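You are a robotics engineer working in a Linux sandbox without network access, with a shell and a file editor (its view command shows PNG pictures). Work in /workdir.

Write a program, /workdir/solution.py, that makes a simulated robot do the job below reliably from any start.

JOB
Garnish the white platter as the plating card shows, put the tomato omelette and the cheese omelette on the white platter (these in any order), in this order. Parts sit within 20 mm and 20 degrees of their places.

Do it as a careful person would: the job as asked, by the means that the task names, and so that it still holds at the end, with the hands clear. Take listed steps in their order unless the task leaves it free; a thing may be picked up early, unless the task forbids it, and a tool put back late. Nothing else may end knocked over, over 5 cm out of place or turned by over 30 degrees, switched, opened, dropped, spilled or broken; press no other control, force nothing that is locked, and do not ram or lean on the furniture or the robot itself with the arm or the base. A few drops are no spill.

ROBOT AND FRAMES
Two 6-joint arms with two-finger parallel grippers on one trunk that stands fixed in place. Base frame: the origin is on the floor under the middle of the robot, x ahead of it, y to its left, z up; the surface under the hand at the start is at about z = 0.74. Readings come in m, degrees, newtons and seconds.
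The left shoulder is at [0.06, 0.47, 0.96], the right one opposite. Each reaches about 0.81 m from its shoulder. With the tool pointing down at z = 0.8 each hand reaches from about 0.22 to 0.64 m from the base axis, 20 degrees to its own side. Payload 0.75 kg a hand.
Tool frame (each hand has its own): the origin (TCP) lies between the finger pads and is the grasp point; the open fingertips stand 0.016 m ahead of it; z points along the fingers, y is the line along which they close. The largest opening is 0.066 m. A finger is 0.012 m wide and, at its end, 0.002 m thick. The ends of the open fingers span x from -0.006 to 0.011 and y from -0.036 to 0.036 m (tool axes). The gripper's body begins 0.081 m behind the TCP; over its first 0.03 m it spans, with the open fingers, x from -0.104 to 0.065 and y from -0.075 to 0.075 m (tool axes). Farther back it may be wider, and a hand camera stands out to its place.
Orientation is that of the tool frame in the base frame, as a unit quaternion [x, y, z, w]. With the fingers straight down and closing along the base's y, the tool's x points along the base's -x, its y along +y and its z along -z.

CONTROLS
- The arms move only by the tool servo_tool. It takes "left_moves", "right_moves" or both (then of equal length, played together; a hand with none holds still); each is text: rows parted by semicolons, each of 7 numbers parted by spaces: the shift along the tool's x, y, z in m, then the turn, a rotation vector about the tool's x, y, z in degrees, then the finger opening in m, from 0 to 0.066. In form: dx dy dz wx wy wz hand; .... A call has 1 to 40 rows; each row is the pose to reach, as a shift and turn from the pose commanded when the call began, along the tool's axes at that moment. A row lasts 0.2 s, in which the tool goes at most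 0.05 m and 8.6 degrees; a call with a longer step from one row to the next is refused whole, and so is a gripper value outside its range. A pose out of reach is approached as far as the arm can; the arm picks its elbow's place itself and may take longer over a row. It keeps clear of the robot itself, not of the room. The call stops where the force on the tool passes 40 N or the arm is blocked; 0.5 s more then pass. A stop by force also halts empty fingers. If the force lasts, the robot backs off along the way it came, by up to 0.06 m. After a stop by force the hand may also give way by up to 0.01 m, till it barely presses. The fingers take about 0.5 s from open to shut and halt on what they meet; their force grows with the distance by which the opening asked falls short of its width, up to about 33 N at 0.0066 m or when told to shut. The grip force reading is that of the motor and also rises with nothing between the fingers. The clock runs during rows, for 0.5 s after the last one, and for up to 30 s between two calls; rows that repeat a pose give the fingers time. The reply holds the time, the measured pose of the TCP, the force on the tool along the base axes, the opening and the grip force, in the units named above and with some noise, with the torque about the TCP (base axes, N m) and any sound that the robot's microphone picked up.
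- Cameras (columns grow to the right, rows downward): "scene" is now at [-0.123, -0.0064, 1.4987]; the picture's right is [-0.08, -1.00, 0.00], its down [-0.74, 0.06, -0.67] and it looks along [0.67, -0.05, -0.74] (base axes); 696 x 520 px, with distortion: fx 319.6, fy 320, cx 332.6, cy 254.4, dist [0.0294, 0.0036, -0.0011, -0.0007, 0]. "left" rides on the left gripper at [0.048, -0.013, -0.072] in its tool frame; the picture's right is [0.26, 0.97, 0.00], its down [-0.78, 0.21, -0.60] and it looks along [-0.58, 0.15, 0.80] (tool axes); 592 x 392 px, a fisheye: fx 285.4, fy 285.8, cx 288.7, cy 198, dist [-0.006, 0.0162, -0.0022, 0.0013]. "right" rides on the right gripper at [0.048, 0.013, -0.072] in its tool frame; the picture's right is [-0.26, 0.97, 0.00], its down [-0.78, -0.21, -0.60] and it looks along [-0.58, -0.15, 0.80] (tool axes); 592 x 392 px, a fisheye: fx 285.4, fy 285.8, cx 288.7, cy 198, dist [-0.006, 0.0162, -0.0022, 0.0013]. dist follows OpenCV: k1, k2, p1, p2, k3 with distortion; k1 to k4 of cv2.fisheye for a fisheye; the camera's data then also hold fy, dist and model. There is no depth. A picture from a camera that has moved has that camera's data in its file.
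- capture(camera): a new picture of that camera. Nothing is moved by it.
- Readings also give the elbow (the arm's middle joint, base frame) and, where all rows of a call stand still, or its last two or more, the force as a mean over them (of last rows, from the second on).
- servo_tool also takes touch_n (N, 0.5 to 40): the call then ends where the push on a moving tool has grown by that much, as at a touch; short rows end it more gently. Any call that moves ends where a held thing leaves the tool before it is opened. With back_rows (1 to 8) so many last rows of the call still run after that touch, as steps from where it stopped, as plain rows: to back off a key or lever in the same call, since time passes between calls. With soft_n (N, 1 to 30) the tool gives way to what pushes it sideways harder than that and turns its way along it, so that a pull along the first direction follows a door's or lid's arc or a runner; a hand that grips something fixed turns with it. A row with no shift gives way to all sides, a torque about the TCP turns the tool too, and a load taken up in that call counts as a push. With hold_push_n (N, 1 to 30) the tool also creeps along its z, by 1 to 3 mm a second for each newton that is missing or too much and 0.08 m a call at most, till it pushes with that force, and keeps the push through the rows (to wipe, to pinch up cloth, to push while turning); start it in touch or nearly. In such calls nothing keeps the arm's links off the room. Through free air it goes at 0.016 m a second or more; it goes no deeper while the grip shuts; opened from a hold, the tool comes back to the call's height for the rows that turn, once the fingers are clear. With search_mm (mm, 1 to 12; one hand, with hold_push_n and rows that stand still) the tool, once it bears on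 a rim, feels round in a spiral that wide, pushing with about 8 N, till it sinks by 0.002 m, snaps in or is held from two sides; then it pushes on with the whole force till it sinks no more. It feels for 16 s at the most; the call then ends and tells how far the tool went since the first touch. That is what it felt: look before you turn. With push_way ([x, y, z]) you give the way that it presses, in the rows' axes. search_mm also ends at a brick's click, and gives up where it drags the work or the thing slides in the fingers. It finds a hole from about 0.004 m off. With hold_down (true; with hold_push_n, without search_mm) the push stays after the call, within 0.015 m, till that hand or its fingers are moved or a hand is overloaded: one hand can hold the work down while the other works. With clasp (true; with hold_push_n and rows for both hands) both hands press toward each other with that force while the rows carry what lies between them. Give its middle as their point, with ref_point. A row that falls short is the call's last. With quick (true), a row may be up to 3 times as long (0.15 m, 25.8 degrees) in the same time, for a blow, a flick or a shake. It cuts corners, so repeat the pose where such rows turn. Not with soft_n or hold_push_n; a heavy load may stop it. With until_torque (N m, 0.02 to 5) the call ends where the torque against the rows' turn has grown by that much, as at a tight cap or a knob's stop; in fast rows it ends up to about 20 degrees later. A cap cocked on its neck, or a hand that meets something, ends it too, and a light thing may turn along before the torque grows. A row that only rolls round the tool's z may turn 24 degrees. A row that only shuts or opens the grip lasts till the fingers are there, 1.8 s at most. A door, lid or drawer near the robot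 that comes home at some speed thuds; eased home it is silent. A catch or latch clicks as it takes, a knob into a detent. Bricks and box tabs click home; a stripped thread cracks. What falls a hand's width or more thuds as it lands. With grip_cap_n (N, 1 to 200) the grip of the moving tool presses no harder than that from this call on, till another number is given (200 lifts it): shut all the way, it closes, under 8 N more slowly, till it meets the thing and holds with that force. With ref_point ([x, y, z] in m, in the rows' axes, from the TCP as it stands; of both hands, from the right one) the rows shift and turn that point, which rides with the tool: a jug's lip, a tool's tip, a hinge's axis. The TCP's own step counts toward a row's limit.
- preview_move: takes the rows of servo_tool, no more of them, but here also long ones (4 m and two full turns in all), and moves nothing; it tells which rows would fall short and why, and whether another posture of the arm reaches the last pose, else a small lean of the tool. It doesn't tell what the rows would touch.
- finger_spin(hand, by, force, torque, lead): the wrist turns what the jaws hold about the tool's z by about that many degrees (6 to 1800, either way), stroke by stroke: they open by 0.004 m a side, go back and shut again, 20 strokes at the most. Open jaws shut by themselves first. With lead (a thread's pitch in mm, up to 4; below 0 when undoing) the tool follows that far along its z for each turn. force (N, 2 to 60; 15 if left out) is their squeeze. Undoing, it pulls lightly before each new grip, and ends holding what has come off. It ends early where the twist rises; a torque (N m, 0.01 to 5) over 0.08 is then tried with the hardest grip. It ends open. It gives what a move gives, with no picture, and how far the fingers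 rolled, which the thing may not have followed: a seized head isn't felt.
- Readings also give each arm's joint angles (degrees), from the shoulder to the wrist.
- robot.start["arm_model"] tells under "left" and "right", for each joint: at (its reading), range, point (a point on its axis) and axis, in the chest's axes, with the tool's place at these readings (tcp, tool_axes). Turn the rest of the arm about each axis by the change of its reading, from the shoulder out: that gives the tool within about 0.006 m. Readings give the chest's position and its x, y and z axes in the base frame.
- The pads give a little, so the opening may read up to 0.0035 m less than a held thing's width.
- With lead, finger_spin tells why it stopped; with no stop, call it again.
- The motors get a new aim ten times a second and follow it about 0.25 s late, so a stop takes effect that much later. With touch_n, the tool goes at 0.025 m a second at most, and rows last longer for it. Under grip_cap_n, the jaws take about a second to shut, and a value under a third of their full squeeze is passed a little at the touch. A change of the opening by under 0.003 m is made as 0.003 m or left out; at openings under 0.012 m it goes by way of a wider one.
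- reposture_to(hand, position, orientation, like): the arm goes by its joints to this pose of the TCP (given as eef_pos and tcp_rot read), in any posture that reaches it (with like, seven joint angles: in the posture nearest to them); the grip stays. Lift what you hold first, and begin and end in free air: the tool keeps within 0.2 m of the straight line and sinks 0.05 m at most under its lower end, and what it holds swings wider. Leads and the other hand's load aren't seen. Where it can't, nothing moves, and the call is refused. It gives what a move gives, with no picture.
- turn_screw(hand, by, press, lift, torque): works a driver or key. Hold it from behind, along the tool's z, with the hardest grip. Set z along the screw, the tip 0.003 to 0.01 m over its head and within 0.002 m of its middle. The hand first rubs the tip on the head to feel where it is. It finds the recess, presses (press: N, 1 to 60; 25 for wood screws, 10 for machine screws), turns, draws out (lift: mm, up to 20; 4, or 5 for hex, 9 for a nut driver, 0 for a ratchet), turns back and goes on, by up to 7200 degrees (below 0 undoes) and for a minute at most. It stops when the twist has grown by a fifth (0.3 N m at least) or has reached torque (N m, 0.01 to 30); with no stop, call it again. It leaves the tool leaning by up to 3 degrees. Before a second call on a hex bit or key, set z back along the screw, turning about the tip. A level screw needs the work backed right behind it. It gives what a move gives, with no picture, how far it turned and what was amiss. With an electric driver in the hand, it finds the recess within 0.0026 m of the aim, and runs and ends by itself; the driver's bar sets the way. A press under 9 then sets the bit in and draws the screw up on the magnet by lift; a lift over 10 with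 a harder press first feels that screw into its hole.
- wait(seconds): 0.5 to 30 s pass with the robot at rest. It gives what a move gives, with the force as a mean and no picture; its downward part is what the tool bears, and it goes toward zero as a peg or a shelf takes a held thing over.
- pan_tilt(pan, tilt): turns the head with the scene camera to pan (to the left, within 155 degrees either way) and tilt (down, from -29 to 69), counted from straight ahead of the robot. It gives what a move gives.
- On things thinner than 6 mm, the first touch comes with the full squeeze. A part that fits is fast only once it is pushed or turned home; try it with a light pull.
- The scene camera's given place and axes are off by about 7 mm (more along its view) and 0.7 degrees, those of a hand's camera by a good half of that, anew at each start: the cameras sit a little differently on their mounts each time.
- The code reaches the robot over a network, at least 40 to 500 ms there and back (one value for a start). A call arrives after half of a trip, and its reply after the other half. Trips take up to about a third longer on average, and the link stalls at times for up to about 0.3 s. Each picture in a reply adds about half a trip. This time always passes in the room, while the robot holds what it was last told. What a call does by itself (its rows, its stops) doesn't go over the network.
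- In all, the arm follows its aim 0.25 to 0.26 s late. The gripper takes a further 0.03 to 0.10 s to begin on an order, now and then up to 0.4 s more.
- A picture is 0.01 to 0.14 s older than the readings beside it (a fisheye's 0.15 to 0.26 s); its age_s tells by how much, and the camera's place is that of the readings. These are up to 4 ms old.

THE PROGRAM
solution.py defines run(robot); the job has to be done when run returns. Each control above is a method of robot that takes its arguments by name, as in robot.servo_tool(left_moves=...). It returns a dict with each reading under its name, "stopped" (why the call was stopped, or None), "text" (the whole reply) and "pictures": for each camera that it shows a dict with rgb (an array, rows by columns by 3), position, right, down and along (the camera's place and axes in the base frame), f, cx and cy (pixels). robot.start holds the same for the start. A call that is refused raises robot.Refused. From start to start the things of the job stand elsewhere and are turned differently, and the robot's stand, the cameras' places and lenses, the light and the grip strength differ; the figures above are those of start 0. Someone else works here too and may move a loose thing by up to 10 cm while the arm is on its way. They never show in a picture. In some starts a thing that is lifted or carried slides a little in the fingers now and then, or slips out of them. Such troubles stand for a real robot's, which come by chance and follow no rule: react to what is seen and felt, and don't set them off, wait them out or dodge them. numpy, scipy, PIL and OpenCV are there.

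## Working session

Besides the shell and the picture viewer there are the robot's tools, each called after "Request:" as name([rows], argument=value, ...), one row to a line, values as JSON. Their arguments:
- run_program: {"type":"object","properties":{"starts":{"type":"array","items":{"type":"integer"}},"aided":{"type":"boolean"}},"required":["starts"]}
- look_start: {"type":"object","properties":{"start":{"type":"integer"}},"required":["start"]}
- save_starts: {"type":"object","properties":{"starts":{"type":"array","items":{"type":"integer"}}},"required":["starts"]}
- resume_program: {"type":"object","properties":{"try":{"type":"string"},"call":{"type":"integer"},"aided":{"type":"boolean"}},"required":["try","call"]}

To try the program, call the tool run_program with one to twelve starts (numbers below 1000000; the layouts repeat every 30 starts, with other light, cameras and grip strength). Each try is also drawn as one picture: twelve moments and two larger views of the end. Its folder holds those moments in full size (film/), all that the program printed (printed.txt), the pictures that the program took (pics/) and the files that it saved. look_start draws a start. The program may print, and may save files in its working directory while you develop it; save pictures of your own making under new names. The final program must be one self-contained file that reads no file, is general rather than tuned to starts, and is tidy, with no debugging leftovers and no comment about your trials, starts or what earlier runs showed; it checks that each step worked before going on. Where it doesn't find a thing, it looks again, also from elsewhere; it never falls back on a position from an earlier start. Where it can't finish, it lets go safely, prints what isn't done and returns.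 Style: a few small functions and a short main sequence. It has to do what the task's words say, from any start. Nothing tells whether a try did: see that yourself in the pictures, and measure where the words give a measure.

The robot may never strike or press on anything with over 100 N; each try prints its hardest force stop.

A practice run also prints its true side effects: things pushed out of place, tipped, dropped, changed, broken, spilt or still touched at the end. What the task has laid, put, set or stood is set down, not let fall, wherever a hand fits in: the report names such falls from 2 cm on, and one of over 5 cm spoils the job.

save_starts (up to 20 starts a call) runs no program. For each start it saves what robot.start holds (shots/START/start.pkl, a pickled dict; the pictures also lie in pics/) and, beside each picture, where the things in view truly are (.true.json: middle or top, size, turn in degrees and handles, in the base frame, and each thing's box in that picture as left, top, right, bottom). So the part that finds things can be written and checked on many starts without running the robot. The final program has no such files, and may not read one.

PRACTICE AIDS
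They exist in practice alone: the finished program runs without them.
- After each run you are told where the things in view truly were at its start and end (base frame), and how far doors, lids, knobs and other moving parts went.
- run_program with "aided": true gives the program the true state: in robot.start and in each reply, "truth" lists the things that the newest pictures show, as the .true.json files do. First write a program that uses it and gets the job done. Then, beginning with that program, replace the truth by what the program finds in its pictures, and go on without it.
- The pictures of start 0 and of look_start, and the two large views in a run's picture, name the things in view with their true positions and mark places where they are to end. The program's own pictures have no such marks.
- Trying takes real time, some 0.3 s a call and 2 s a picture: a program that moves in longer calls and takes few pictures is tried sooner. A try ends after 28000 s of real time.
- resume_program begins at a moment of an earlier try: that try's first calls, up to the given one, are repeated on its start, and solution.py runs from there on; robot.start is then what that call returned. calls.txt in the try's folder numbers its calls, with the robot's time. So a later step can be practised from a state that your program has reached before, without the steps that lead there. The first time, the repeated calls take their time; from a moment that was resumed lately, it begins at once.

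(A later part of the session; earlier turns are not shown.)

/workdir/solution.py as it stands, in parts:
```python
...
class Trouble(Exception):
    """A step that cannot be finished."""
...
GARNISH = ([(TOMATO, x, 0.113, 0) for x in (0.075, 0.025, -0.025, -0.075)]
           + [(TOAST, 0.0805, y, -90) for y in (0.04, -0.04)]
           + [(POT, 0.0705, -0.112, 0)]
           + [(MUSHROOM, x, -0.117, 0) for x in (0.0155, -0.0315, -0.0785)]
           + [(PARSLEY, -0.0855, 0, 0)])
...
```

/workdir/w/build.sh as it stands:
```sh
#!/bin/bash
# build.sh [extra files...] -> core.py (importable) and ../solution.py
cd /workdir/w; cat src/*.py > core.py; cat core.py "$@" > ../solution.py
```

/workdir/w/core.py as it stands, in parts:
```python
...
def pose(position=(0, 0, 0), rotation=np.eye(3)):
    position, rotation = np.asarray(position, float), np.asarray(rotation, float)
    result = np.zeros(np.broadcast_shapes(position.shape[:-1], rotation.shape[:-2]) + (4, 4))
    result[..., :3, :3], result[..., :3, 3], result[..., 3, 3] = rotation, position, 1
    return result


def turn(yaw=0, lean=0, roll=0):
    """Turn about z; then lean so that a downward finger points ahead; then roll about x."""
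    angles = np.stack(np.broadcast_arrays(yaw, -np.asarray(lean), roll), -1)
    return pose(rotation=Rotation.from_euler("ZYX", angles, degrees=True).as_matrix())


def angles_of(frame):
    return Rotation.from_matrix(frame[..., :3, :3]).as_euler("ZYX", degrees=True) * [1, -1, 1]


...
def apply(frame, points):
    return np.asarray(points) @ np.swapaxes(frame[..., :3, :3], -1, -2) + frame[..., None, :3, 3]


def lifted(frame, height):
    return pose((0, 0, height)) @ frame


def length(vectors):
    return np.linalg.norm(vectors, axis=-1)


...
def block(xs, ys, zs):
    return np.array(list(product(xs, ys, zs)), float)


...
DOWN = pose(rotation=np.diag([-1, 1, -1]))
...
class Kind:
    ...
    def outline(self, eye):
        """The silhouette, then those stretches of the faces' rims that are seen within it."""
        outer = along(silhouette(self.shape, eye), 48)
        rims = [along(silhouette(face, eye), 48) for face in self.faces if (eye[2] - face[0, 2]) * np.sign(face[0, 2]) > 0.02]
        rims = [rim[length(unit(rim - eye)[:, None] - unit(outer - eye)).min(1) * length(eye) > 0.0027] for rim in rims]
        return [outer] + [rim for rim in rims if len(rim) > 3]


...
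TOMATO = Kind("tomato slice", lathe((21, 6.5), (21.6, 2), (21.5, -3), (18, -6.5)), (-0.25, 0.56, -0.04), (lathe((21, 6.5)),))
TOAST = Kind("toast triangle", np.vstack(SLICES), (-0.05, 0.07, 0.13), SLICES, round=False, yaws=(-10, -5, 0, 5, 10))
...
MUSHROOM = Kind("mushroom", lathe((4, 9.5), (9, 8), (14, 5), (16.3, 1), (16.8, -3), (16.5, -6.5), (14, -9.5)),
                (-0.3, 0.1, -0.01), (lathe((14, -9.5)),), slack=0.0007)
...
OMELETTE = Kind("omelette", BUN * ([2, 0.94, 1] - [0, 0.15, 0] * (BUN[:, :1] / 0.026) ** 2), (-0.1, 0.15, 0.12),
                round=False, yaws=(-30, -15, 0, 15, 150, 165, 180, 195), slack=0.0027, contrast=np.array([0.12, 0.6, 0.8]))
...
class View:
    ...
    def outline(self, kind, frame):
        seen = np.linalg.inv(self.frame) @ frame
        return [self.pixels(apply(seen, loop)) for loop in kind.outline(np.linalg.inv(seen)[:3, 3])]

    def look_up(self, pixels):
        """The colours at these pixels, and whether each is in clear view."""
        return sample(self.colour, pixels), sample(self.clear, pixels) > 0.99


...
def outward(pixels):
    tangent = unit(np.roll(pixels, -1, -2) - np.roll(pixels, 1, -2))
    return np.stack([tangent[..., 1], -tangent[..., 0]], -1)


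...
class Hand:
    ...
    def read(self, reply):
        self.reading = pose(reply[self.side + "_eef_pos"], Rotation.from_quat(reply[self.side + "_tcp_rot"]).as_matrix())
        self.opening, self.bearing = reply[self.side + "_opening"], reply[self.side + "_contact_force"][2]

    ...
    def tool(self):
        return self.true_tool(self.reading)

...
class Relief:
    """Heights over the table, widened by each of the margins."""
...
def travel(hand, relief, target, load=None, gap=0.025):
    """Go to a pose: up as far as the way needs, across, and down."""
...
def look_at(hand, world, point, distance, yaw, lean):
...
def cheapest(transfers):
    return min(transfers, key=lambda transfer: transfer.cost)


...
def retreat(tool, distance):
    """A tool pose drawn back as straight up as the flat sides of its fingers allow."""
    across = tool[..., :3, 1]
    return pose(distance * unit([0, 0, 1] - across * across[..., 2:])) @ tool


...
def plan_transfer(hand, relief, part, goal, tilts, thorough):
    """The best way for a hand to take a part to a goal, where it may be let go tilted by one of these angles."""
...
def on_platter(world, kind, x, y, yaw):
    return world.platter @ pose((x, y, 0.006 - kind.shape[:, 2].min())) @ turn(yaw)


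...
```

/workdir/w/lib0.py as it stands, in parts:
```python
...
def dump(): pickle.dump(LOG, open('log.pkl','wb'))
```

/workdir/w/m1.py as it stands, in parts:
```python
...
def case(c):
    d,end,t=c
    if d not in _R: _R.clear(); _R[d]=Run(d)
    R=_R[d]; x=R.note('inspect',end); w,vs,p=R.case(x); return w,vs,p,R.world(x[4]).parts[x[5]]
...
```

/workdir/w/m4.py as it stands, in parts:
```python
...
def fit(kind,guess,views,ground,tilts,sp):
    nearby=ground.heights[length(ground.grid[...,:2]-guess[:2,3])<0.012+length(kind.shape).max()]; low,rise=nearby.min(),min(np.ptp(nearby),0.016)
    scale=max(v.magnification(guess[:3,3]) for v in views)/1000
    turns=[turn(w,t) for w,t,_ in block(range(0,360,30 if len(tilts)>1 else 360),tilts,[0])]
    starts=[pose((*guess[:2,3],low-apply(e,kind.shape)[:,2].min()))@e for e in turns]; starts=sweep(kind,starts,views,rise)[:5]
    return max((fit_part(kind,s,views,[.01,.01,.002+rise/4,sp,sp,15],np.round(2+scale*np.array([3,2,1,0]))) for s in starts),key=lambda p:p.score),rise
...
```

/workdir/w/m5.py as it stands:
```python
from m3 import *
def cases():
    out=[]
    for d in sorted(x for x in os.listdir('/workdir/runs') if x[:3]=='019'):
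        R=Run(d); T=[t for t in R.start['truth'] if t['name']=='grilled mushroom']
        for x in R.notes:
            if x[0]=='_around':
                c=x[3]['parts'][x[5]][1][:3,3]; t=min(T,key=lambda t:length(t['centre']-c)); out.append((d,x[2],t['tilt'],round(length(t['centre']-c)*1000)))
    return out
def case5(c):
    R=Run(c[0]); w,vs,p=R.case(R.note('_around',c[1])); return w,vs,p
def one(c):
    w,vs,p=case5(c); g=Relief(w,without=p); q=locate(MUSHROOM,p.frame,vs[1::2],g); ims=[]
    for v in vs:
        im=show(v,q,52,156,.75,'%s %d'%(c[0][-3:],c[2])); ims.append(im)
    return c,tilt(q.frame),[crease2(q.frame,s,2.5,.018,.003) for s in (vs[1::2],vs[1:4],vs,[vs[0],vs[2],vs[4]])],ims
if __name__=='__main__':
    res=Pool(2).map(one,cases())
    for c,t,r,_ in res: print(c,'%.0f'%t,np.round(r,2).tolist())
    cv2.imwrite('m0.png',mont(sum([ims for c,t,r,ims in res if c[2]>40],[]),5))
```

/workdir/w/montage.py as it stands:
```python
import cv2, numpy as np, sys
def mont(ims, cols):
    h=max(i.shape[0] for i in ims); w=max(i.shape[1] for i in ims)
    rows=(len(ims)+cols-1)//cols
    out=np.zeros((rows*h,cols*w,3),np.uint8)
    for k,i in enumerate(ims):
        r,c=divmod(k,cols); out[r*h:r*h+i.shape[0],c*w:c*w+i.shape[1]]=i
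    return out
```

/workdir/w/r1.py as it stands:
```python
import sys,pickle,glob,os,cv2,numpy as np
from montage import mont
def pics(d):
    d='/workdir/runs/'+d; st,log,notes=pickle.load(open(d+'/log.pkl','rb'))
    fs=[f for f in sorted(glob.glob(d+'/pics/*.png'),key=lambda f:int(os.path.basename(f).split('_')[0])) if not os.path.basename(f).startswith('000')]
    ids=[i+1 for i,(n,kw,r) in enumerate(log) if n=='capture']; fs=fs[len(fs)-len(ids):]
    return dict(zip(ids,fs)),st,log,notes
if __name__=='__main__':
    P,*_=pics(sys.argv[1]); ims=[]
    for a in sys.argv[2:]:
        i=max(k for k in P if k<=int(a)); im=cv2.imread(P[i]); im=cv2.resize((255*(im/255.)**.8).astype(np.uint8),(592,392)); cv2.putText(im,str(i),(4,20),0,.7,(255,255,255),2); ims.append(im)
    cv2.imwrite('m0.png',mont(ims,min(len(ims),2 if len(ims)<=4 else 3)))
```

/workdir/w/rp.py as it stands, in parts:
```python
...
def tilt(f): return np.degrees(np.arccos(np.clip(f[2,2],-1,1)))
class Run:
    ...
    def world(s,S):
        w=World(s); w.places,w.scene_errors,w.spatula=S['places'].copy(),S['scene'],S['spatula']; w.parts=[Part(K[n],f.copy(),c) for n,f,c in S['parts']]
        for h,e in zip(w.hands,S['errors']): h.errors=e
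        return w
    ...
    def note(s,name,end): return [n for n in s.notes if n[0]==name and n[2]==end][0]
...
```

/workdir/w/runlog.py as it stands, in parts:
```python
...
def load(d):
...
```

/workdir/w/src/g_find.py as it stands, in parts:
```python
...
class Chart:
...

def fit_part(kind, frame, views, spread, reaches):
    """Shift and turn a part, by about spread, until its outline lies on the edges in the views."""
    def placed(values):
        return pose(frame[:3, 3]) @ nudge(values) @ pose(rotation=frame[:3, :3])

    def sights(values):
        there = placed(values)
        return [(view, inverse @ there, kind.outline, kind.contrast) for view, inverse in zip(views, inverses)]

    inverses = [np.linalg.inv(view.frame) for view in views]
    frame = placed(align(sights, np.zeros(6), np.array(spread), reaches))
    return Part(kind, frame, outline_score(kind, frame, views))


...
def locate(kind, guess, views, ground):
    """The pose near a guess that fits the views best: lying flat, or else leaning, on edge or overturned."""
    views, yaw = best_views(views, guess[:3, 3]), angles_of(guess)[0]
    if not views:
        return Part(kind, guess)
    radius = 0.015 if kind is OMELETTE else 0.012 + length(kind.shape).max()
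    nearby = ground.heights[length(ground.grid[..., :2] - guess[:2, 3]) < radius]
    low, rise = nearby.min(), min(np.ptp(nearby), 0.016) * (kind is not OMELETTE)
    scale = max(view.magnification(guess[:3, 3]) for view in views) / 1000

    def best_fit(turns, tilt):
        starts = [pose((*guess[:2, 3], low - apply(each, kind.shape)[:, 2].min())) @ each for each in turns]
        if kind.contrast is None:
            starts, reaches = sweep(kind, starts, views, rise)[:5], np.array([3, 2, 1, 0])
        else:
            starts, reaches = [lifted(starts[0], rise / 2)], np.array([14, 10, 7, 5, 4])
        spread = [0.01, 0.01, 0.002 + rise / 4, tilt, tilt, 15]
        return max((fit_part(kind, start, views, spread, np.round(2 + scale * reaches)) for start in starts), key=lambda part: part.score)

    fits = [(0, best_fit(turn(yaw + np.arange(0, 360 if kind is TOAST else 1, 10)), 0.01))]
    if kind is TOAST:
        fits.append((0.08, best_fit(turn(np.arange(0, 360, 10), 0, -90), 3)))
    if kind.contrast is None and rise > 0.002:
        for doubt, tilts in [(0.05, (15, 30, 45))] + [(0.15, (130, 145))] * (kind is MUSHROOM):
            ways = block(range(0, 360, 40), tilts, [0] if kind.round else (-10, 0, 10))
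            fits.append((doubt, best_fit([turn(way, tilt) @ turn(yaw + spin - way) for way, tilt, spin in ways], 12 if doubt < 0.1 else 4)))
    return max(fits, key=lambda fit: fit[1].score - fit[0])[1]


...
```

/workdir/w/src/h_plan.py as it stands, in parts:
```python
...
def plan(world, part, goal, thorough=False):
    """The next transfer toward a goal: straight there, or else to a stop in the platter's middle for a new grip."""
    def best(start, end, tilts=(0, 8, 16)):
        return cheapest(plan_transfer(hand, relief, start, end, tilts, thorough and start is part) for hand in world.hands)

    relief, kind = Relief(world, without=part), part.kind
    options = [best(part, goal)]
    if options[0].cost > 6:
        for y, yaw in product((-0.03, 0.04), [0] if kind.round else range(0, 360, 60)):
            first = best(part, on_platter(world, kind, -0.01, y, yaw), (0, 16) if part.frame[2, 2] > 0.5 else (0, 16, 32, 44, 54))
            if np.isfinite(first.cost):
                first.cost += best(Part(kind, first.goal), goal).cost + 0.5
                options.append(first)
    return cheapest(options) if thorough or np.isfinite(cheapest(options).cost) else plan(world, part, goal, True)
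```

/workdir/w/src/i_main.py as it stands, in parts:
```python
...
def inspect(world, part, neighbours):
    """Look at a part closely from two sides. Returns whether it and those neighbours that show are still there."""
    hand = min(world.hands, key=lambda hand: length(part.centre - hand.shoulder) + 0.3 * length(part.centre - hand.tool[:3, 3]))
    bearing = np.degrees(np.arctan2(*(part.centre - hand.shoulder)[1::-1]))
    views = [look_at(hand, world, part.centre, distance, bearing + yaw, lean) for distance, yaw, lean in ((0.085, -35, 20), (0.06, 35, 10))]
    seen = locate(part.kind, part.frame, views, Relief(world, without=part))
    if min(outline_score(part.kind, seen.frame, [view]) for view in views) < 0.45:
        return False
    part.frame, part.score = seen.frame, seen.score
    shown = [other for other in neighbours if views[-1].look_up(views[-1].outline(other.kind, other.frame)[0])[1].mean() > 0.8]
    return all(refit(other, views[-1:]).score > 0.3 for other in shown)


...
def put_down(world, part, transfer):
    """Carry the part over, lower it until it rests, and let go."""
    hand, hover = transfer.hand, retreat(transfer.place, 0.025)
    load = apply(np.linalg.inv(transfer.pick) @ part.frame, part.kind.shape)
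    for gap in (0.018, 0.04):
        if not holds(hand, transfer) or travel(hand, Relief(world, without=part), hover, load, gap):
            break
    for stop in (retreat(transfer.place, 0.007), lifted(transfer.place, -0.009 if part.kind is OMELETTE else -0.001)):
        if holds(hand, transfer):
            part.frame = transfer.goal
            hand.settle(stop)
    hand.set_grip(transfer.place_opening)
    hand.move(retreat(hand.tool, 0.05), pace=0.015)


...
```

View /workdir/w/m0.png

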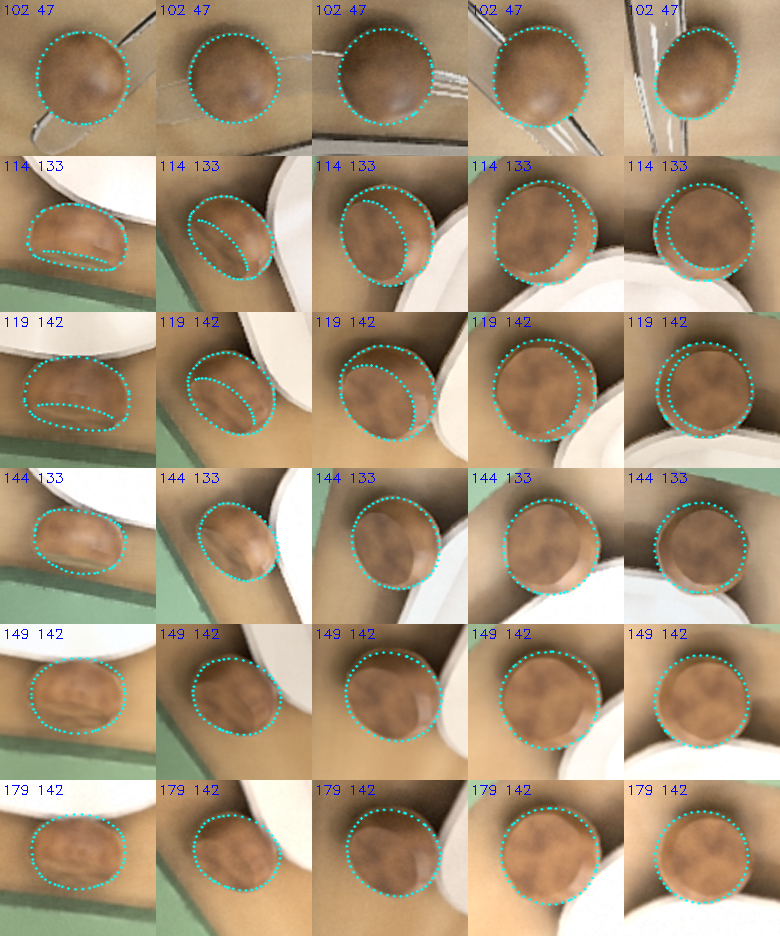

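```bash
cd /workdir/w; cat > m6.py <<'E'
from m5 import *
from m4 import fit
def crease3(part,views,gap,run,cap):
    found=[]
    for view in views:
        for pixels in view.outline(part.kind,part.frame)[1:]:
            profile=view.look_up(pixels[:,None]+np.arange(-2.5-gap,3+gap)[:,None]*outward(pixels)[:,None])[0]*[1,2,2]
            slope=cv2.blur(np.diff(profile,axis=1),(1,run)); n=slope.shape[1]
            c=length(slope[:,gap:-gap]); side=np.maximum(length(slope[:,:-2*gap]),length(slope[:,2*gap:]))
            found.extend(np.clip((c-side).max(1),0,cap))
    return np.mean(found) if found else 0
OPT=[(2,3,.02),(3,3,.02),(3,5,.02),(3,5,.04),(3,7,.02)]
def one(a):
    c,sel=a
    if sel: w,vs,p=case5(c); vs=[vs[i] for i in sel]; q=p
    else: w,vs,p,q=case(c)
    g=Relief(w,without=p); fs=[fit(MUSHROOM,q.frame,vs,g,t,s)[0] for t,s in (((125,140,155),6),((180,),.01))]; up=[fit(MUSHROOM,q.frame,vs,g,t,s)[0] for t,s in (((0,),.01),((15,30,45),12))]
    return c,sel,[(tilt(f.frame),f.score-max(u.score for u in up),*[crease3(f,vs,*o)*1000 for o in OPT]) for f in fs]
if __name__=='__main__':
    runs=sorted(d for d in os.listdir('/workdir/runs') if d[:3] in('013','014','018'))
    A=[(c,s) for s in ((1,3),(1,2,3),(0,2,4)) for c in cases()]+[(c,None) for c in sum(map(collect,runs),[])]
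    res=Pool(2).map(one,A,chunksize=6); np.set_printoptions(suppress=True,linewidth=200)
    for c,s,r in res:
        if c[2]>90: print(c[0][-3:],c[2],s,np.round(r[int(c[2]>170)],2).tolist())
    for s in ((1,3),(1,2,3),(0,2,4),None):
        N=np.array([r for c,ss,r in res if c[2]<90 and ss==s]).reshape(-1,2+len(OPT)); print(s,len(N),np.percentile(N[:,1:],[50,98,100],axis=0).round(1).tolist())
E
time python m6.py
```

```text
114 133 (1, 3) [132.91, 0.09, 19.28, 19.29, 19.55, 35.51, 19.41]
119 142 (1, 3) [141.73, 0.11, 17.54, 17.86, 17.16, 30.56, 17.7]
144 133 (1, 3) [131.33, 0.1, 19.05, 19.4, 19.29, 34.39, 19.15]
149 142 (1, 3) [139.82, 0.04, 17.3, 17.36, 17.7, 31.03, 17.61]
179 142 (1, 3) [140.74, 0.07, 16.6, 16.73, 16.5, 28.75, 16.69]
114 133 (1, 2, 3) [132.92, 0.12, 19.13, 19.65, 19.69, 35.98, 19.61]
119 142 (1, 2, 3) [141.98, 0.11, 17.85, 18.11, 18.42, 34.06, 18.76]
144 133 (1, 2, 3) [132.12, 0.1, 19.1, 19.4, 19.17, 35.11, 19.36]
149 142 (1, 2, 3) [139.28, 0.06, 17.22, 17.07, 18.04, 32.58, 17.95]
179 142 (1, 2, 3) [140.86, 0.07, 17.14, 17.23, 17.29, 31.3, 17.66]
114 133 (0, 2, 4) [132.79, 0.18, 18.55, 19.37, 19.09, 34.6, 19.53]
119 142 (0, 2, 4) [137.99, 0.11, 15.28, 15.67, 14.94, 25.15, 14.34]
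144 133 (0, 2, 4) [132.94, 0.12, 18.72, 18.93, 19.14, 36.14, 19.07]
149 142 (0, 2, 4) [140.87, 0.08, 17.99, 18.37, 18.19, 31.28, 17.23]
179 142 (0, 2, 4) [135.75, 0.07, 14.82, 14.07, 13.96, 22.64, 13.92]
t84 134 None [131.54, 0.1, 18.52, 18.73, 18.76, 34.14, 18.37]
t89 147 None [157.12, 0.05, 13.11, 13.24, 14.1, 23.2, 14.31]
t89 180 None [180.0, 0.04, 15.03, 13.93, 13.31, 25.12, 13.62]
(1, 3) 32 [[-0.0, 6.0, 6.6, 5.4, 5.7, 5.3], [0.0, 11.6, 12.4, 12.3, 15.9, 12.1], [0.0, 11.7, 12.9, 12.9, 16.8, 13.2]]
(1, 2, 3) 32 [[-0.0, 6.1, 6.9, 5.9, 6.2, 5.3], [0.0, 11.5, 13.4, 13.8, 18.0, 14.4], [0.1, 11.7, 14.1, 14.4, 18.7, 14.7]]
(0, 2, 4) 32 [[-0.0, 5.4, 6.3, 5.5, 6.0, 5.4], [0.0, 9.5, 10.5, 10.1, 12.2, 10.5], [0.0, 9.5, 11.3, 10.4, 13.2, 11.0]]
None 228 [[-0.0, 5.0, 5.4, 4.6, 4.9, 4.1], [0.0, 11.6, 13.5, 13.1, 21.9, 13.2], [0.0, 14.1, 15.7, 16.3, 27.5, 16.3]]
real	0m47.085s
user	1m27.846s
sys	0m4.789s
```

```bash
cd /workdir/w; cat > m7.py <<'E'
from m6 import *
def cre(part,views,gap=2,run=3):
    found=[]
    for view in views:
        for pixels in view.outline(part.kind,part.frame)[1:]:
            profile=view.look_up(pixels[:,None]+np.arange(-2.5-gap,3+gap)[:,None]*outward(pixels)[:,None])[0]*[1,2,2]
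            slope=length(cv2.blur(np.diff(profile,axis=1),(1,run)))
            found.extend((slope[:,gap:-gap]-np.maximum(slope[:,:-2*gap],slope[:,2*gap:])).max(1))
    return np.array(found or [0])*1000
def one(a):
    c,sel=a
    if sel: w,vs,p=case5(c); vs=[vs[i] for i in sel]; q=p
    else: w,vs,p,q=case(c)
    g=Relief(w,without=p); fs=[fit(MUSHROOM,q.frame,vs,g,t,s)[0] for t,s in (((125,140,155),6),((180,),.01))]; up=[fit(MUSHROOM,q.frame,vs,g,t,s)[0] for t,s in (((0,),.01),((15,30,45),12))]
    return c,sel,[(tilt(f.frame),f.score-max(u.score for u in up),cre(f,vs),cre(f,vs,3,5)) for f in fs]
if __name__=='__main__':
    runs=sorted(d for d in os.listdir('/workdir/runs') if d[:3] in('013','014','018'))
    A=[(c,s) for s in ((1,3),(1,2,3),(0,2,4)) for c in cases()]+[(c,None) for c in sum(map(collect,runs),[])]
    res=Pool(2).map(one,A,chunksize=6); pickle.dump(res,open('/tmp/m7.pkl','wb'))
E
python m7.py; python - <<'E'
import pickle,numpy as np
res=pickle.load(open('/tmp/m7.pkl','rb'))
P=[r[int(c[2]>170)] for c,s,r in res if c[2]>90]; N=[x for c,s,r in res if c[2]<90 for x in r]
for i in (2,3):
  for nm,f in (('mean20',lambda v:np.clip(v,0,20).mean()),('median',np.median),('p30',lambda v:np.percentile(v,30)),('mean30',lambda v:np.clip(v,-30,30).mean())):
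    for k in (0,100):
        p=np.sort([f(x[i])+k*x[1] for x in P]); n=np.sort([f(x[i])+k*x[1] for x in N]); print(i,nm,k,p[:4].round(1),n[-4:].round(1))
print(np.sort([x[1] for x in N])[-8:].round(2))
E
```

```text
2 mean20 0 [13.1 14.8 15.  15.3] [12.8 13.  13.2 14.1]
2 mean20 100 [18.1 19.  21.5 22.2] [12.3 12.4 12.6 15.1]
2 median 0 [16.1 20.1 30.4 34.9] [17.3 19.1 28.2 37.5]
2 median 100 [21.1 27.5 38.9 41. ] [12.9 13.1 17.7 31.9]
2 p30 0 [ 9.2 12.1 13.2 13.5] [7.2 7.4 8.1 9.4]
2 p30 100 [14.2 17.2 19.5 23.1] [6.7 7.1 7.7 8.2]
2 mean30 0 [16.6 19.4 20.4 20.9] [16.8 17.  18.2 18.3]
2 mean30 100 [21.7 24.9 26.7 27.6] [13.  13.8 15.3 16.2]
3 mean20 0 [13.3 14.  14.1 14.9] [13.7 14.1 14.4 16.3]
3 mean20 100 [17.3 19.1 21.3 21.9] [11.2 11.3 11.9 15.1]
3 median 0 [21.9 23.2 31.  44. ] [25.6 26.5 43.  63.1]
3 median 100 [28.3 29.2 41.6 47.9] [20.5 23.7 37.4 47.5]
3 p30 0 [ 2.3  9.2 10.6 15.8] [10.3 11.2 12.  15.8]
3 p30 100 [ 6.3 15.7 16.6 26.4] [ 6.8  7.6  8.7 10.1]
3 mean30 0 [17.9 17.9 18.7 18.9] [18.  18.4 19.6 22. ]
3 mean30 100 [22.7 22.9 25.3 29.1] [14.6 15.2 16.3 16.4]
[0.02 0.02 0.02 0.03 0.03 0.03 0.04 0.06]
```

```bash
cd /workdir/w; cat > ed.py <<'E'
def sub(f,a,b):
    s=open('/workdir/w/src/'+f).read(); assert s.count(a)==1,(f,s.count(a),a); open('/workdir/w/src/'+f,'w').write(s.replace(a,b))
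E
python - <<'E'
from ed import sub
sub('g_find.py','''def fit_part(''','''def crispness(part, views):
    """How abruptly the shading changes across the rims within a part's outline: 0.2 or more at a real rim."""
    peaks = []
    for view in views:
        for pixels in view.outline(part.kind, part.frame)[1:]:
            profiles = view.look_up(pixels[:, None] + np.arange(-4.5, 5)[:, None] * outward(pixels)[:, None])[0]
            slopes = length(cv2.blur(np.diff(profiles, axis=1), (1, 3)) * [1, 2, 2])
            peaks.extend((slopes[:, 2:-2] - np.maximum(slopes[:, :-4], slopes[:, 4:])).max(1))
    return 10 * np.clip(peaks or [0], -0.03, 0.03).mean()


def fit_part(''')
sub('g_find.py','''    fits = [(0, best_fit(turn(yaw + np.arange(0, 360 if kind is TOAST else 1, 10)), 0.01))]
    if kind is TOAST:
        fits.append((0.08, best_fit(turn(np.arange(0, 360, 10), 0, -90), 3)))
    if kind.contrast is None and rise > 0.002:
        for doubt, tilts in [(0.05, (15, 30, 45))] + [(0.15, (130, 145))] * (kind is MUSHROOM):
            ways = block(range(0, 360, 40), tilts, [0] if kind.round else (-10, 0, 10))
            fits.append((doubt, best_fit([turn(way, tilt) @ turn(yaw + spin - way) for way, tilt, spin in ways], 12 if doubt < 0.1 else 4)))
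    return max(fits, key=lambda fit: fit[1].score - fit[0])[1]
''','''    def leaning(*tilts):
        ways = block(range(0, 360, 30), tilts, [0] if kind.round else (-10, 0, 10))
        return [turn(way, tilt) @ turn(yaw + spin - way) for way, tilt, spin in ways]

    fits = [(0, best_fit(turn(yaw + np.arange(0, 360 if kind is TOAST else 1, 10)), 0.01))]
    if kind is TOAST:
        fits.append((0.08, best_fit(turn(np.arange(0, 360, 10), 0, -90), 3)))
    if kind.contrast is None and rise > 0.002:
        fits.append((0.05, best_fit(leaning(15, 30, 45), 12)))
    if kind is MUSHROOM:
        overturned = [best_fit(turn([0], 180), 0.01)] + ([best_fit(leaning(125, 140, 155), 6)] if rise > 0.002 else [])
        fits += [(0.23 - crispness(part, views), part) for part in overturned]
    return max(fits, key=lambda fit: fit[1].score - fit[0])[1]
''')
sub('i_main.py','''    """Look at a part closely from two sides. Returns''','''    """Look at a part closely from several sides. Returns''')
sub('i_main.py','''    views = [look_at(hand, world, part.centre, distance, bearing + yaw, lean) for distance, yaw, lean in ((0.085, -35, 20), (0.06, 35, 10))]
''','''    looks = [(0.085, -35, 20)] + [(0.07, 0, 35)] * (part.kind is MUSHROOM) + [(0.06, 35, 10)]
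    views = [look_at(hand, world, part.centre, distance, bearing + yaw, lean) for distance, yaw, lean in looks]
''')
E
./build.sh dev_tail.py; cat > m8.py <<'E'
from m5 import *
def one(a):
    c,sel=a
    if sel: w,vs,p=case5(c); vs=[vs[i] for i in sel]
    else: w,vs,p,q=case(c)
    f=locate(MUSHROOM,p.frame,vs,Relief(w,without=p)); return c,sel,tilt(f.frame)
if __name__=='__main__':
    runs=sorted(d for d in os.listdir('/workdir/runs') if d[:3] in('013','014','018'))
    A=[(c,s) for s in ((1,2,3),) for c in cases()]+[(c,None) for c in sum(map(collect,runs),[])]
    res=Pool(2).map(one,A,chunksize=6); print(len(res),[(c[0][-3:],c[1],c[2],round(t)) for c,s,t in res if abs(t-c[2])>5 or c[2]>90])
    R=Run('018_start89'); w,vs,p=R.case(R.note('inspect',335)); p.frame=locate(MUSHROOM,p.frame,vs,Relief(w,without=p)).frame; rel=Relief(w,without=p)
    for m in (64,72,78,84,90):
        t=cheapest(plan_transfer(h,rel,p,on_platter(w,MUSHROOM,-.01,y,0),(m,),True) for h in w.hands for y in (-.03,.04))
        print(m,t.cost,*([t.hand.side,angles_of(t.pick@DOWN).round(),angles_of(t.place@DOWN).round()] if t.hand else []))
E
time python m8.py
```

```text
138 [('114', 69, 133, 132), ('119', 69, 142, 143), ('144', 69, 133, 131), ('149', 49, 0, 12), ('149', 59, 142, 139), ('179', 49, 0, 11), ('179', 59, 142, 141), ('t67', 341, 0, 10), ('t71', 320, 0, 20), ('t73', 325, 0, 13), ('t84', 241, 134, 132), ('t89', 309, 147, 157), ('t89', 335, 180, 180), ('t89', 339, 1, 8), ('t89', 369, 0, 22)]
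64 inf
72 inf
78 30.13182737430858 right [-31.  56.  -0.] [-89. -46.  -2.]
84 30.11729384926983 right [-36.  52.  -0.] [-95. -44.   0.]
90 31.019497828231042 right [-36.  52.  -0.] [-50. -38.  -0.]
real	0m25.085s
user	0m43.079s
sys	0m2.720s
```

```bash
cd /workdir/w; python - <<'E'
from ed import sub
sub('h_plan.py','(0, 16, 32, 44, 54))','(0, 16, 32, 44, 54, 66, 78))')
E
./build.sh dev_tail.py; python resume.py 018_start89 331; cat > x3_tail.py <<'E'

_serve=serve
def serve(world,step):
    _serve(world,GARNISH[7]); raise Trouble('end')
E
./build.sh dev_tail.py resume_tail.py x3_tail.py; python -c "import ast;ast.parse(open('../solution.py').read())"; grep -v settle ../runs/018_start89/trace.txt | awk '$1>=325 && $1<=336' | cut -c1-100
```

```text
 331   put True
 335 inspect mushroom True 0.82 [ 463 -179  760] t0 y26
```

Request:
resume_program(try="018_start89", call=331, aided=true)

```text
start 89: the program ran to its end; ended at 999 s after 253 calls; force stops 0; side effects: none; picture: runs/020_start89/film.png
truly, at the start (base frame, m): white platter middle [0.457, -0.055, 0.748], turned -94.0 degrees; tomato slice middle [0.331, -0.414, 0.753], turned 4.0 degrees; tomato slice middle [0.422, -0.373, 0.758], turned 133.0 degrees; tomato slice middle [0.386, -0.484, 0.756], turned -68.0 degrees; tomato slice middle [0.614, -0.543, 0.746], turned 104.0 degrees; grilled mushroom middle [0.64, -0.146, 0.762], turned -91.0 degrees; grilled mushroom middle [0.537, -0.238, 0.752], turned 171.0 degrees; grilled mushroom middle [0.531, -0.497, 0.75], turned -163.0 degrees; toast triangle middle [0.549, -0.328, 0.759], turned -169.0 degrees; toast triangle middle [0.701, -0.416, 0.747], turned 86.0 degrees; blue relish pot middle [0.578, -0.43,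 0.765], turned 176.0 degrees; parsley tuft middle [0.648, -0.299, 0.763], turned -70.0 degrees; tomato omelette middle [0.505, 0.296, 0.787]; white platter top [0.457, -0.055, 0.746], turned -94.0 degrees; cheese omelette middle [0.505, 0.193, 0.788]; green garnish board middle [0.505, -0.375, 0.746], turned -90.0 degrees
truly, at the end (base frame, m): white platter middle [0.457, -0.055, 0.748], turned -94.0 degrees; tomato slice middle [0.488, 0.054, 0.752], turned -107.0 degrees; tomato slice middle [0.539, 0.054, 0.752], turned 96.0 degrees; tomato slice middle [0.438, 0.058, 0.752], turned -105.0 degrees; tomato slice middle [0.387, 0.061, 0.752], turned 115.0 degrees; grilled mushroom middle [0.64, -0.146, 0.762], turned -91.0 degrees; grilled mushroom middle [0.449, -0.085, 0.762], turned 4.0 degrees; grilled mushroom middle [0.531, -0.497, 0.75], turned -163.0 degrees; toast triangle middle [0.537, -0.022, 0.753], turned 85.0 degrees; toast triangle middle [0.533, -0.102, 0.753], turned 87.0 degrees; blue relish pot middle [0.519, -0.173, 0.759], turned -177.0 degrees; parsley tuft middle [0.648, -0.299, 0.763], turned -70.0 degrees; tomato omelette middle [0.505, 0.296, 0.787]; white platter top [0.457, -0.055, 0.746], turned -94.0 degrees; cheese omelette middle [0.505, 0.193, 0.788]; stoneware mixing bowl middle [0.47, 0.65, 0.945], turned 90.0 degrees
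truly, parts that move: omelette iron lid turns from 0 (shut) to 104 (open) degrees: 104 at the start, 104 to 104 on the way, 104 at the end
Stopped: no mushroom could be brought to its place
Not in place: mushroom, mushroom, mushroom, parsley tuft, omelette, omelette
calls 253 {'survey': 5, 'pick_up': 1, 'put_down': 1} 309s
```

```bash
cd /workdir/w; d=$(ls ../runs | tail -1); grep -v settle ../runs/$d/trace.txt | cut -c1-140
```

```text
   6 inspect mushroom True 0.89 [ 463 -179  756] t179 y-174
   6   plan r c31.9 pick [ 456 -174  770] [-39  52   0] o53 | place [-80 -50   0] o43 goal [445 -89 756] t0 y-79
  11     hover 1.03 [ 0.6 -0.3 -1.3]
  17   pick True open 31.0 width 33.6
  26   put True
  32 inspect mushroom False 0.89 [445 -89 756] t0 y-79
  70 SURVEY 13 [ 0.4571 -0.0602 -4.5272] rel0.75 par0.92 tom0.88 tom0.83 tom0.77 tom0.75 ome0.69 ome0.70 toa0.83 toa0.74 mus0.80 mus0.71 mus
  76 inspect mushroom False 0.47 [451 -96 760] t0 y0
 114 SURVEY 13 [ 0.4563 -0.0593 -4.2897] rel0.65 par0.91 tom0.84 tom0.80 tom0.77 tom0.77 ome0.75 ome0.74 toa0.79 toa0.75 mus0.79 mus0.74 mus
 120 inspect mushroom False 0.49 [448 -94 761] t0 y1
 158 SURVEY 13 [ 0.4565 -0.0603 -4.2742] rel0.67 par0.92 tom0.89 tom0.87 tom0.81 tom0.83 ome0.78 ome0.70 toa0.78 toa0.79 mus0.80 mus0.80 mus
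 164 inspect mushroom False 0.53 [449 -95 762] t0 y3
 202 SURVEY 13 [ 0.4571 -0.061  -4.6164] rel0.67 par0.92 tom0.86 tom0.84 tom0.80 tom0.76 ome0.66 ome0.75 toa0.82 toa0.64 mus0.81 mus0.72 mus
 208 inspect mushroom False 0.46 [450 -97 760] t0 y1
 246 SURVEY 13 [ 0.4555 -0.0593 -4.2035] rel0.66 par0.92 tom0.87 tom0.80 tom0.78 tom0.77 ome0.76 ome0.76 toa0.81 toa0.74 mus0.78 mus0.82 mus
 252 inspect mushroom False 0.49 [447 -95 760] t0 y0
```

```bash
cd /workdir/w; python - <<'E'
from ed import sub
sub('g_find.py','''    if kind is TOAST:
        fits.append((0.08,''','''    if kind in (TOMATO, TOAST, MUSHROOM):
        fits.append((0.08,''')
E
./build.sh dev_tail.py resume_tail.py x3_tail.py; sed -i '/R=Run(.018_start89.)/,$d' m8.py; python m8.py
```

```text
138 [('114', 69, 133, 132), ('119', 69, 142, 143), ('144', 69, 133, 131), ('149', 49, 0, 12), ('149', 59, 142, 139), ('179', 49, 0, 11), ('179', 59, 142, 141), ('t67', 341, 0, 10), ('t71', 320, 0, 20), ('t73', 325, 0, 13), ('t84', 241, 134, 132), ('t89', 309, 147, 157), ('t89', 335, 180, 180), ('t89', 339, 1, 8), ('t89', 369, 0, 22)]
```

Request:
resume_program(try="018_start89", call=331, aided=true)

```text
start 89: the program ran to its end; ended at 949 s after 237 calls; force stops 0; side effects: none; picture: runs/021_start89/film.png
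truly, at the start (base frame, m): white platter middle [0.457, -0.055, 0.748], turned -94.0 degrees; tomato slice middle [0.331, -0.414, 0.753], turned 4.0 degrees; tomato slice middle [0.422, -0.373, 0.758], turned 133.0 degrees; tomato slice middle [0.386, -0.484, 0.756], turned -68.0 degrees; tomato slice middle [0.614, -0.543, 0.746], turned 104.0 degrees; grilled mushroom middle [0.64, -0.146, 0.762], turned -91.0 degrees; grilled mushroom middle [0.537, -0.238, 0.752], turned 171.0 degrees; grilled mushroom middle [0.531, -0.497, 0.75], turned -163.0 degrees; toast triangle middle [0.549, -0.328, 0.759], turned -169.0 degrees; toast triangle middle [0.701, -0.416, 0.747], turned 86.0 degrees; blue relish pot middle [0.578, -0.43, 0.765], turned 176.0 degrees; parsley tuft middle [0.648, -0.299, 0.763], turned -70.0 degrees; tomato omelette middle [0.505, 0.296, 0.787]; white platter top [0.457, -0.055, 0.746], turned -94.0 degrees; cheese omelette middle [0.505, 0.193, 0.788]; green garnish board middle [0.505, -0.375, 0.746], turned -90.0 degrees
truly, at the end (base frame, m): white platter middle [0.457, -0.055, 0.748], turned -94.0 degrees; tomato slice middle [0.488, 0.054, 0.752], turned -107.0 degrees; tomato slice middle [0.539, 0.054, 0.752], turned 96.0 degrees; tomato slice middle [0.438, 0.058, 0.752], turned -105.0 degrees; tomato slice middle [0.387, 0.061, 0.752], turned 115.0 degrees; grilled mushroom middle [0.64, -0.146, 0.762], turned -91.0 degrees; grilled mushroom middle [0.437, -0.069, 0.756], turned -93.0 degrees; grilled mushroom middle [0.531, -0.497, 0.75], turned -163.0 degrees; toast triangle middle [0.537, -0.022, 0.753], turned 85.0 degrees; toast triangle middle [0.533, -0.102, 0.753], turned 87.0 degrees; blue relish pot middle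 [0.519, -0.173, 0.759], turned -177.0 degrees; parsley tuft middle [0.648, -0.299, 0.763], turned -70.0 degrees; tomato omelette middle [0.505, 0.296, 0.787]; white platter top [0.457, -0.055, 0.746], turned -94.0 degrees; cheese omelette middle [0.505, 0.193, 0.788]; stoneware mixing bowl middle [0.47, 0.65, 0.945], turned 90.0 degrees
Stopped: no mushroom could be brought to its place
Not in place: mushroom, mushroom, mushroom, parsley tuft, omelette, omelette
calls 237 {'survey': 0, 'pick_up': 10, 'put_down': 10} 221s
```

```bash
cd /workdir/w; d=$(ls ../runs | tail -1); grep -v settle ../runs/$d/trace.txt | cut -c1-140; python - <<E
from r1 import *
P,st,log,notes=pics('$d')
print([(i+1,[x['tilt'] for x in r['truth'] if x['name']=='grilled mushroom' and abs(x['centre'][0]-.45)<.05]) for i,(n,k,r) in enumerate(log) if n=='capture'][:14])
E
```

```text
   6 inspect mushroom True 0.90 [ 463 -180  756] t179 y-175
   6   plan r c31.9 pick [ 456 -174  770] [-40  52   0] o53 | place [-80 -50   0] o43 goal [445 -89 756] t0 y-79
  10     hover 1.04 [ 0.6 -0.  -1.4]
  15   pick True open 31.0 width 33.6
  26   put True
  32 inspect mushroom True 0.94 [441 -66 755] t179 y174
  32   plan r c34.0 pick [433 -63 769] [-21  52   0] o53 | place [-80 -50   0] o43 goal [445 -89 756] t0 y-79
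  36     hover 0.98 [ 1.1 -0.7 -0.4]
  41   pick True open 31.0 width 33.6
  50   put True
  56 inspect mushroom True 0.90 [446 -65 754] t179 y175
  56   plan r c34.2 pick [439 -60 768] [-34  52   0] o53 | place [-80 -50   0] o43 goal [445 -89 756] t0 y-79
  60     hover 1.00 [ 1.4 -2.  -0.4]
  70   pick True open 31.7 width 33.6
  76   put True
  82 inspect mushroom True 0.89 [436 -68 754] t179 y-176
  82   plan r c33.9 pick [428 -66 769] [-12  52   0] o53 | place [-80 -50   0] o43 goal [445 -89 756] t0 y-79
  85     hover 1.03 [ 1.6 -1.4 -0.2]
  89   pick True open 31.7 width 33.6
  95   put True
 101 inspect mushroom True 0.92 [443 -67 754] t179 y-178
 101   plan r c33.9 pick [435 -65 769] [-13  52   0] o53 | place [-80 -50   0] o43 goal [445 -89 756] t0 y-79
 104     hover 1.05 [ 1.5 -1.2 -0.3]
 110   pick True open 32.0 width 33.6
 120   put True
 126 inspect mushroom True 0.92 [443 -67 754] t179 y-176
 126   plan r c33.9 pick [434 -65 769] [-11  52   0] o53 | place [-80 -50   0] o43 goal [445 -89 756] t0 y-79
 130     hover 1.03 [ 1.5 -1.1 -0.4]
 138   pick True open 32.0 width 33.6
 143   put True
 149 inspect mushroom True 0.91 [442 -68 754] t179 y176
 149   plan r c35.1 pick [436 -62 768] [-23  51 -13] o45 | place [-80 -50   0] o43 goal [445 -89 756] t0 y-79
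 153     hover 1.03 [ 1.2 -1.7 -0. ]
 162   pick True open 31.7 width 33.6
 168   put True
 174 inspect mushroom True 0.94 [440 -69 754] t179 y179
 174   plan r c33.9 pick [432 -67 769] [-16  52   0] o53 | place [-80 -50   0] o43 goal [445 -89 756] t0 y-79
 179     hover 0.99 [ 1.3 -1.5 -0.2]
 184   pick True open 31.7 width 33.6
 192   put True
 198 inspect mushroom True 0.93 [443 -67 755] t180 y-178
 198   plan r c33.9 pick [434 -65 769] [-13  52   0] o53 | place [-80 -50   0] o43 goal [445 -89 756] t0 y-79
 201     hover 0.98 [ 0.8 -0.6 -0.4]
 205   pick True open 31.7 width 33.6
 213   put True
 219 inspect mushroom True 0.94 [444 -66 754] t179 y-174
 219   plan r c34.4 pick [437 -60 769] [-39  52   0] o53 | place [-80 -50   0] o43 goal [445 -89 756] t0 y-79
 222     hover 1.01 [ 1.5 -1.8 -0.5]
 230   pick True open 31.7 width 33.6
 236   put True
[(2, [180]), (4, [180]), (6, [180]), (10, [180]), (28, [180]), (30, [180]), (32, [180]), (36, [180]), (52, [180]), (54, [180]), (56, [180]), (60, [180]), (78, [180]), (80, [180])]
```

```bash
cd /workdir/w; python - <<E
from rp import *
for d,lo,hi in (('020_start89',14,27),('021_start89',12,27),('021_start89',39,51)):
    R=Run(d); w=R.world(R.notes[0][3]); h=w.hands[1]; out=[]
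    for i in range(lo,hi):
        n,k,r=R.log[i]
        if n!='servo_tool': continue
        h.read(r); x=min([x for x in r['truth'] if x['name']=='grilled mushroom'],key=lambda x:length(x['centre']-h.tool[:3,3]))
        out.append('o%.0f L%.0f t%d z%.0f F%.0f'%(h.opening*1000,angles_of(h.tool@DOWN)[1],x['tilt'],x['centre'][2]*1000,h.bearing))
    print(' | '.join(out))
E
```

```text
o54 L52 t180 z756 F2 | o31 L52 t178 z756 F1 | o31 L52 t179 z783 F-3 | o31 L-50 t78 z788 F3 | o31 L-50 t78 z770 F2 | o31 L-50 t78 z769 F2 | o31 L-50 t84 z763 F4 | o31 L-50 t85 z763 F4 | o31 L-50 t85 z763 F5 | o31 L-50 t85 z763 F5 | o44 L-50 t86 z762 F2 | o44 L-50 t86 z762 F-2 | o66 L20 t86 z762 F2
o54 L52 t180 z756 F3 | o31 L52 t179 z756 F1 | o31 L52 t179 z782 F-4 | o31 L-50 t78 z789 F2 | o31 L-50 t78 z770 F2 | o31 L-50 t78 z770 F1 | o31 L-50 t78 z770 F1 | o31 L-50 t78 z769 F1 | o31 L-50 t78 z763 F2 | o31 L-50 t79 z763 F4 | o31 L-51 t79 z763 F4 | o31 L-51 t81 z763 F4 | o44 L-50 t178 z756 F2 | o44 L-50 t180 z756 F-4 | o66 L20 t180 z756 F2
o31 L52 t179 z756 F2 | o31 L52 t179 z779 F-3 | o31 L-50 t78 z790 F2 | o31 L-50 t78 z771 F3 | o31 L-50 t78 z771 F2 | o31 L-50 t79 z763 F4 | o31 L-50 t79 z763 F5 | o31 L-50 t81 z763 F4 | o31 L-50 t82 z763 F5 | o44 L-50 t164 z756 F3 | o44 L-50 t180 z756 F-4 | o66 L20 t180 z756 F1
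```

```bash
cd /workdir/w; python - <<'E'
from ed import sub
sub('i_main.py','''    load = apply(np.linalg.inv(transfer.pick) @ part.frame, part.kind.shape)
''','''    held = np.linalg.inv(transfer.pick) @ part.frame
''')
sub('i_main.py','''travel(hand, Relief(world, without=part), hover, load, gap):''','''travel(hand, Relief(world, without=part), hover, apply(held, part.kind.shape), gap):''')
sub('i_main.py','''    for stop in (retreat(transfer.place, 0.007), lifted(transfer.place, -0.009 if part.kind is OMELETTE else -0.001)):
        if holds''','''    stops = [retreat(transfer.place, 0.007), lifted(transfer.place, -0.009 if part.kind is OMELETTE else -0.001)]
    upward = (transfer.place @ held)[:3, 2]
    if part.kind is MUSHROOM and upward[2] < 0.5:  # set down on its edge, it is rolled over toward its flat side
        stops.append(pose(-0.012 * upward - [0, 0, 0.001]) @ transfer.place)
    for stop in stops:
        if holds''')
E
./build.sh dev_tail.py resume_tail.py x3_tail.py
```

```text
(no output)
```

Request:
resume_program(try="018_start89", call=331, aided=true)

```text
start 89: the program ran to its end; ended at 725 s after 100 calls; force stops 0; side effects: none; picture: runs/022_start89/film.png
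truly, at the start (base frame, m): white platter middle [0.457, -0.055, 0.748], turned -94.0 degrees; tomato slice middle [0.331, -0.414, 0.753], turned 4.0 degrees; tomato slice middle [0.422, -0.373, 0.758], turned 133.0 degrees; tomato slice middle [0.386, -0.484, 0.756], turned -68.0 degrees; tomato slice middle [0.614, -0.543, 0.746], turned 104.0 degrees; grilled mushroom middle [0.64, -0.146, 0.762], turned -91.0 degrees; grilled mushroom middle [0.537, -0.238, 0.752], turned 171.0 degrees; grilled mushroom middle [0.531, -0.497, 0.75], turned -163.0 degrees; toast triangle middle [0.549, -0.328, 0.759], turned -169.0 degrees; toast triangle middle [0.701, -0.416, 0.747], turned 86.0 degrees; blue relish pot middle [0.578, -0.43, 0.765], turned 176.0 degrees; parsley tuft middle [0.648, -0.299, 0.763], turned -70.0 degrees; tomato omelette middle [0.505, 0.296, 0.787]; white platter top [0.457, -0.055, 0.746], turned -94.0 degrees; cheese omelette middle [0.505, 0.193, 0.788]; green garnish board middle [0.505, -0.375, 0.746], turned -90.0 degrees
truly, at the end (base frame, m): white platter middle [0.457, -0.055, 0.748], turned -94.0 degrees; tomato slice middle [0.488, 0.054, 0.752], turned -107.0 degrees; tomato slice middle [0.539, 0.054, 0.752], turned 96.0 degrees; tomato slice middle [0.438, 0.058, 0.752], turned -105.0 degrees; tomato slice middle [0.387, 0.061, 0.752], turned 115.0 degrees; grilled mushroom middle [0.64, -0.146, 0.762], turned -91.0 degrees; grilled mushroom middle [0.462, -0.175, 0.756], turned -32.0 degrees; grilled mushroom middle [0.531, -0.497, 0.75], turned -163.0 degrees; toast triangle middle [0.537, -0.022, 0.753], turned 85.0 degrees; toast triangle middle [0.533, -0.102, 0.753], turned 87.0 degrees; blue relish pot middle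 [0.519, -0.173, 0.759], turned -177.0 degrees; parsley tuft middle [0.648, -0.299, 0.763], turned -70.0 degrees; tomato omelette middle [0.505, 0.296, 0.787]; white platter top [0.457, -0.055, 0.746], turned -94.0 degrees; cheese omelette middle [0.505, 0.193, 0.788]; stoneware mixing bowl middle [0.47, 0.65, 0.945], turned 90.0 degrees
truly, parts that move: omelette iron lid turns from 0 (shut) to 104 (open) degrees: 104 at the start, 104 to 104 on the way, 104 at the end
Stopped: end
Not in place: mushroom, mushroom, parsley tuft, omelette, omelette
calls 100 {'survey': 1, 'pick_up': 2, 'put_down': 2} 112s
```

```bash
cd /workdir/w; d=$(ls ../runs | tail -1); grep -v settle ../runs/$d/trace.txt | cut -c1-140 | head -14; python - <<E
from rp import *
R=Run('$d'); w=R.world(R.notes[0][3]); h=w.hands[1]; out=[]; n=[x for x in R.notes if x[0]=='put_down'][0]
for n,k,r in R.log[n[1]:n[2]]:
    h.read(r); x=min([x for x in r['truth'] if x['name']=='grilled mushroom'],key=lambda x:length(x['centre']-h.tool[:3,3]))
    out.append('o%.0f t%d z%.0f F%.0f'%(h.opening*1000,x['tilt'],x['centre'][2]*1000,h.bearing))
print(' | '.join(out))
E
```

```text
   6 inspect mushroom True 0.82 [ 463 -180  757] t179 y-170
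   6   plan r c31.6 pick [ 455 -175  771] [-36  52   0] o53 | place [-80 -50   0] o43 goal [445 -89 756] t0 y-79
  10     hover 0.97 [ 0.8  0.8 -1.3]
  14   pick True open 31.4 width 33.6
  26   put True
  32 inspect mushroom False 0.82 [445 -89 756] t0 y-79
  70 SURVEY 13 [ 0.4563 -0.0601 -4.5148] rel0.71 par0.93 tom0.80 tom0.75 tom0.76 tom0.73 ome0.68 ome0.73 toa0.79 toa0.71 mus0.76 mus0.81 mus
  76 inspect mushroom True 0.86 [ 455 -117  755] t0 y-4
  76   plan r c1.5 pick [ 458 -115  764] [26  0  0] o53 | place [25  0  0] o43 goal [ 463 -178  756] t0 y25
  79     hover 0.95 [ 0.8  0.4 -0.5]
  87   pick True open 31.4 width 33.6
  93   put True
  99 inspect mushroom True 0.80 [ 461 -179  757] t0 y17
o31 t78 z789 F2 | o31 t78 z769 F1 | o31 t78 z769 F3 | o31 t78 z769 F2 | o31 t79 z763 F4 | o31 t82 z763 F6 | o31 t83 z763 F2 | o31 t53 z763 F2 | o31 t47 z762 F6 | o31 t47 z762 F2 | o43 t0 z756 F1 | o43 t0 z756 F-4
```

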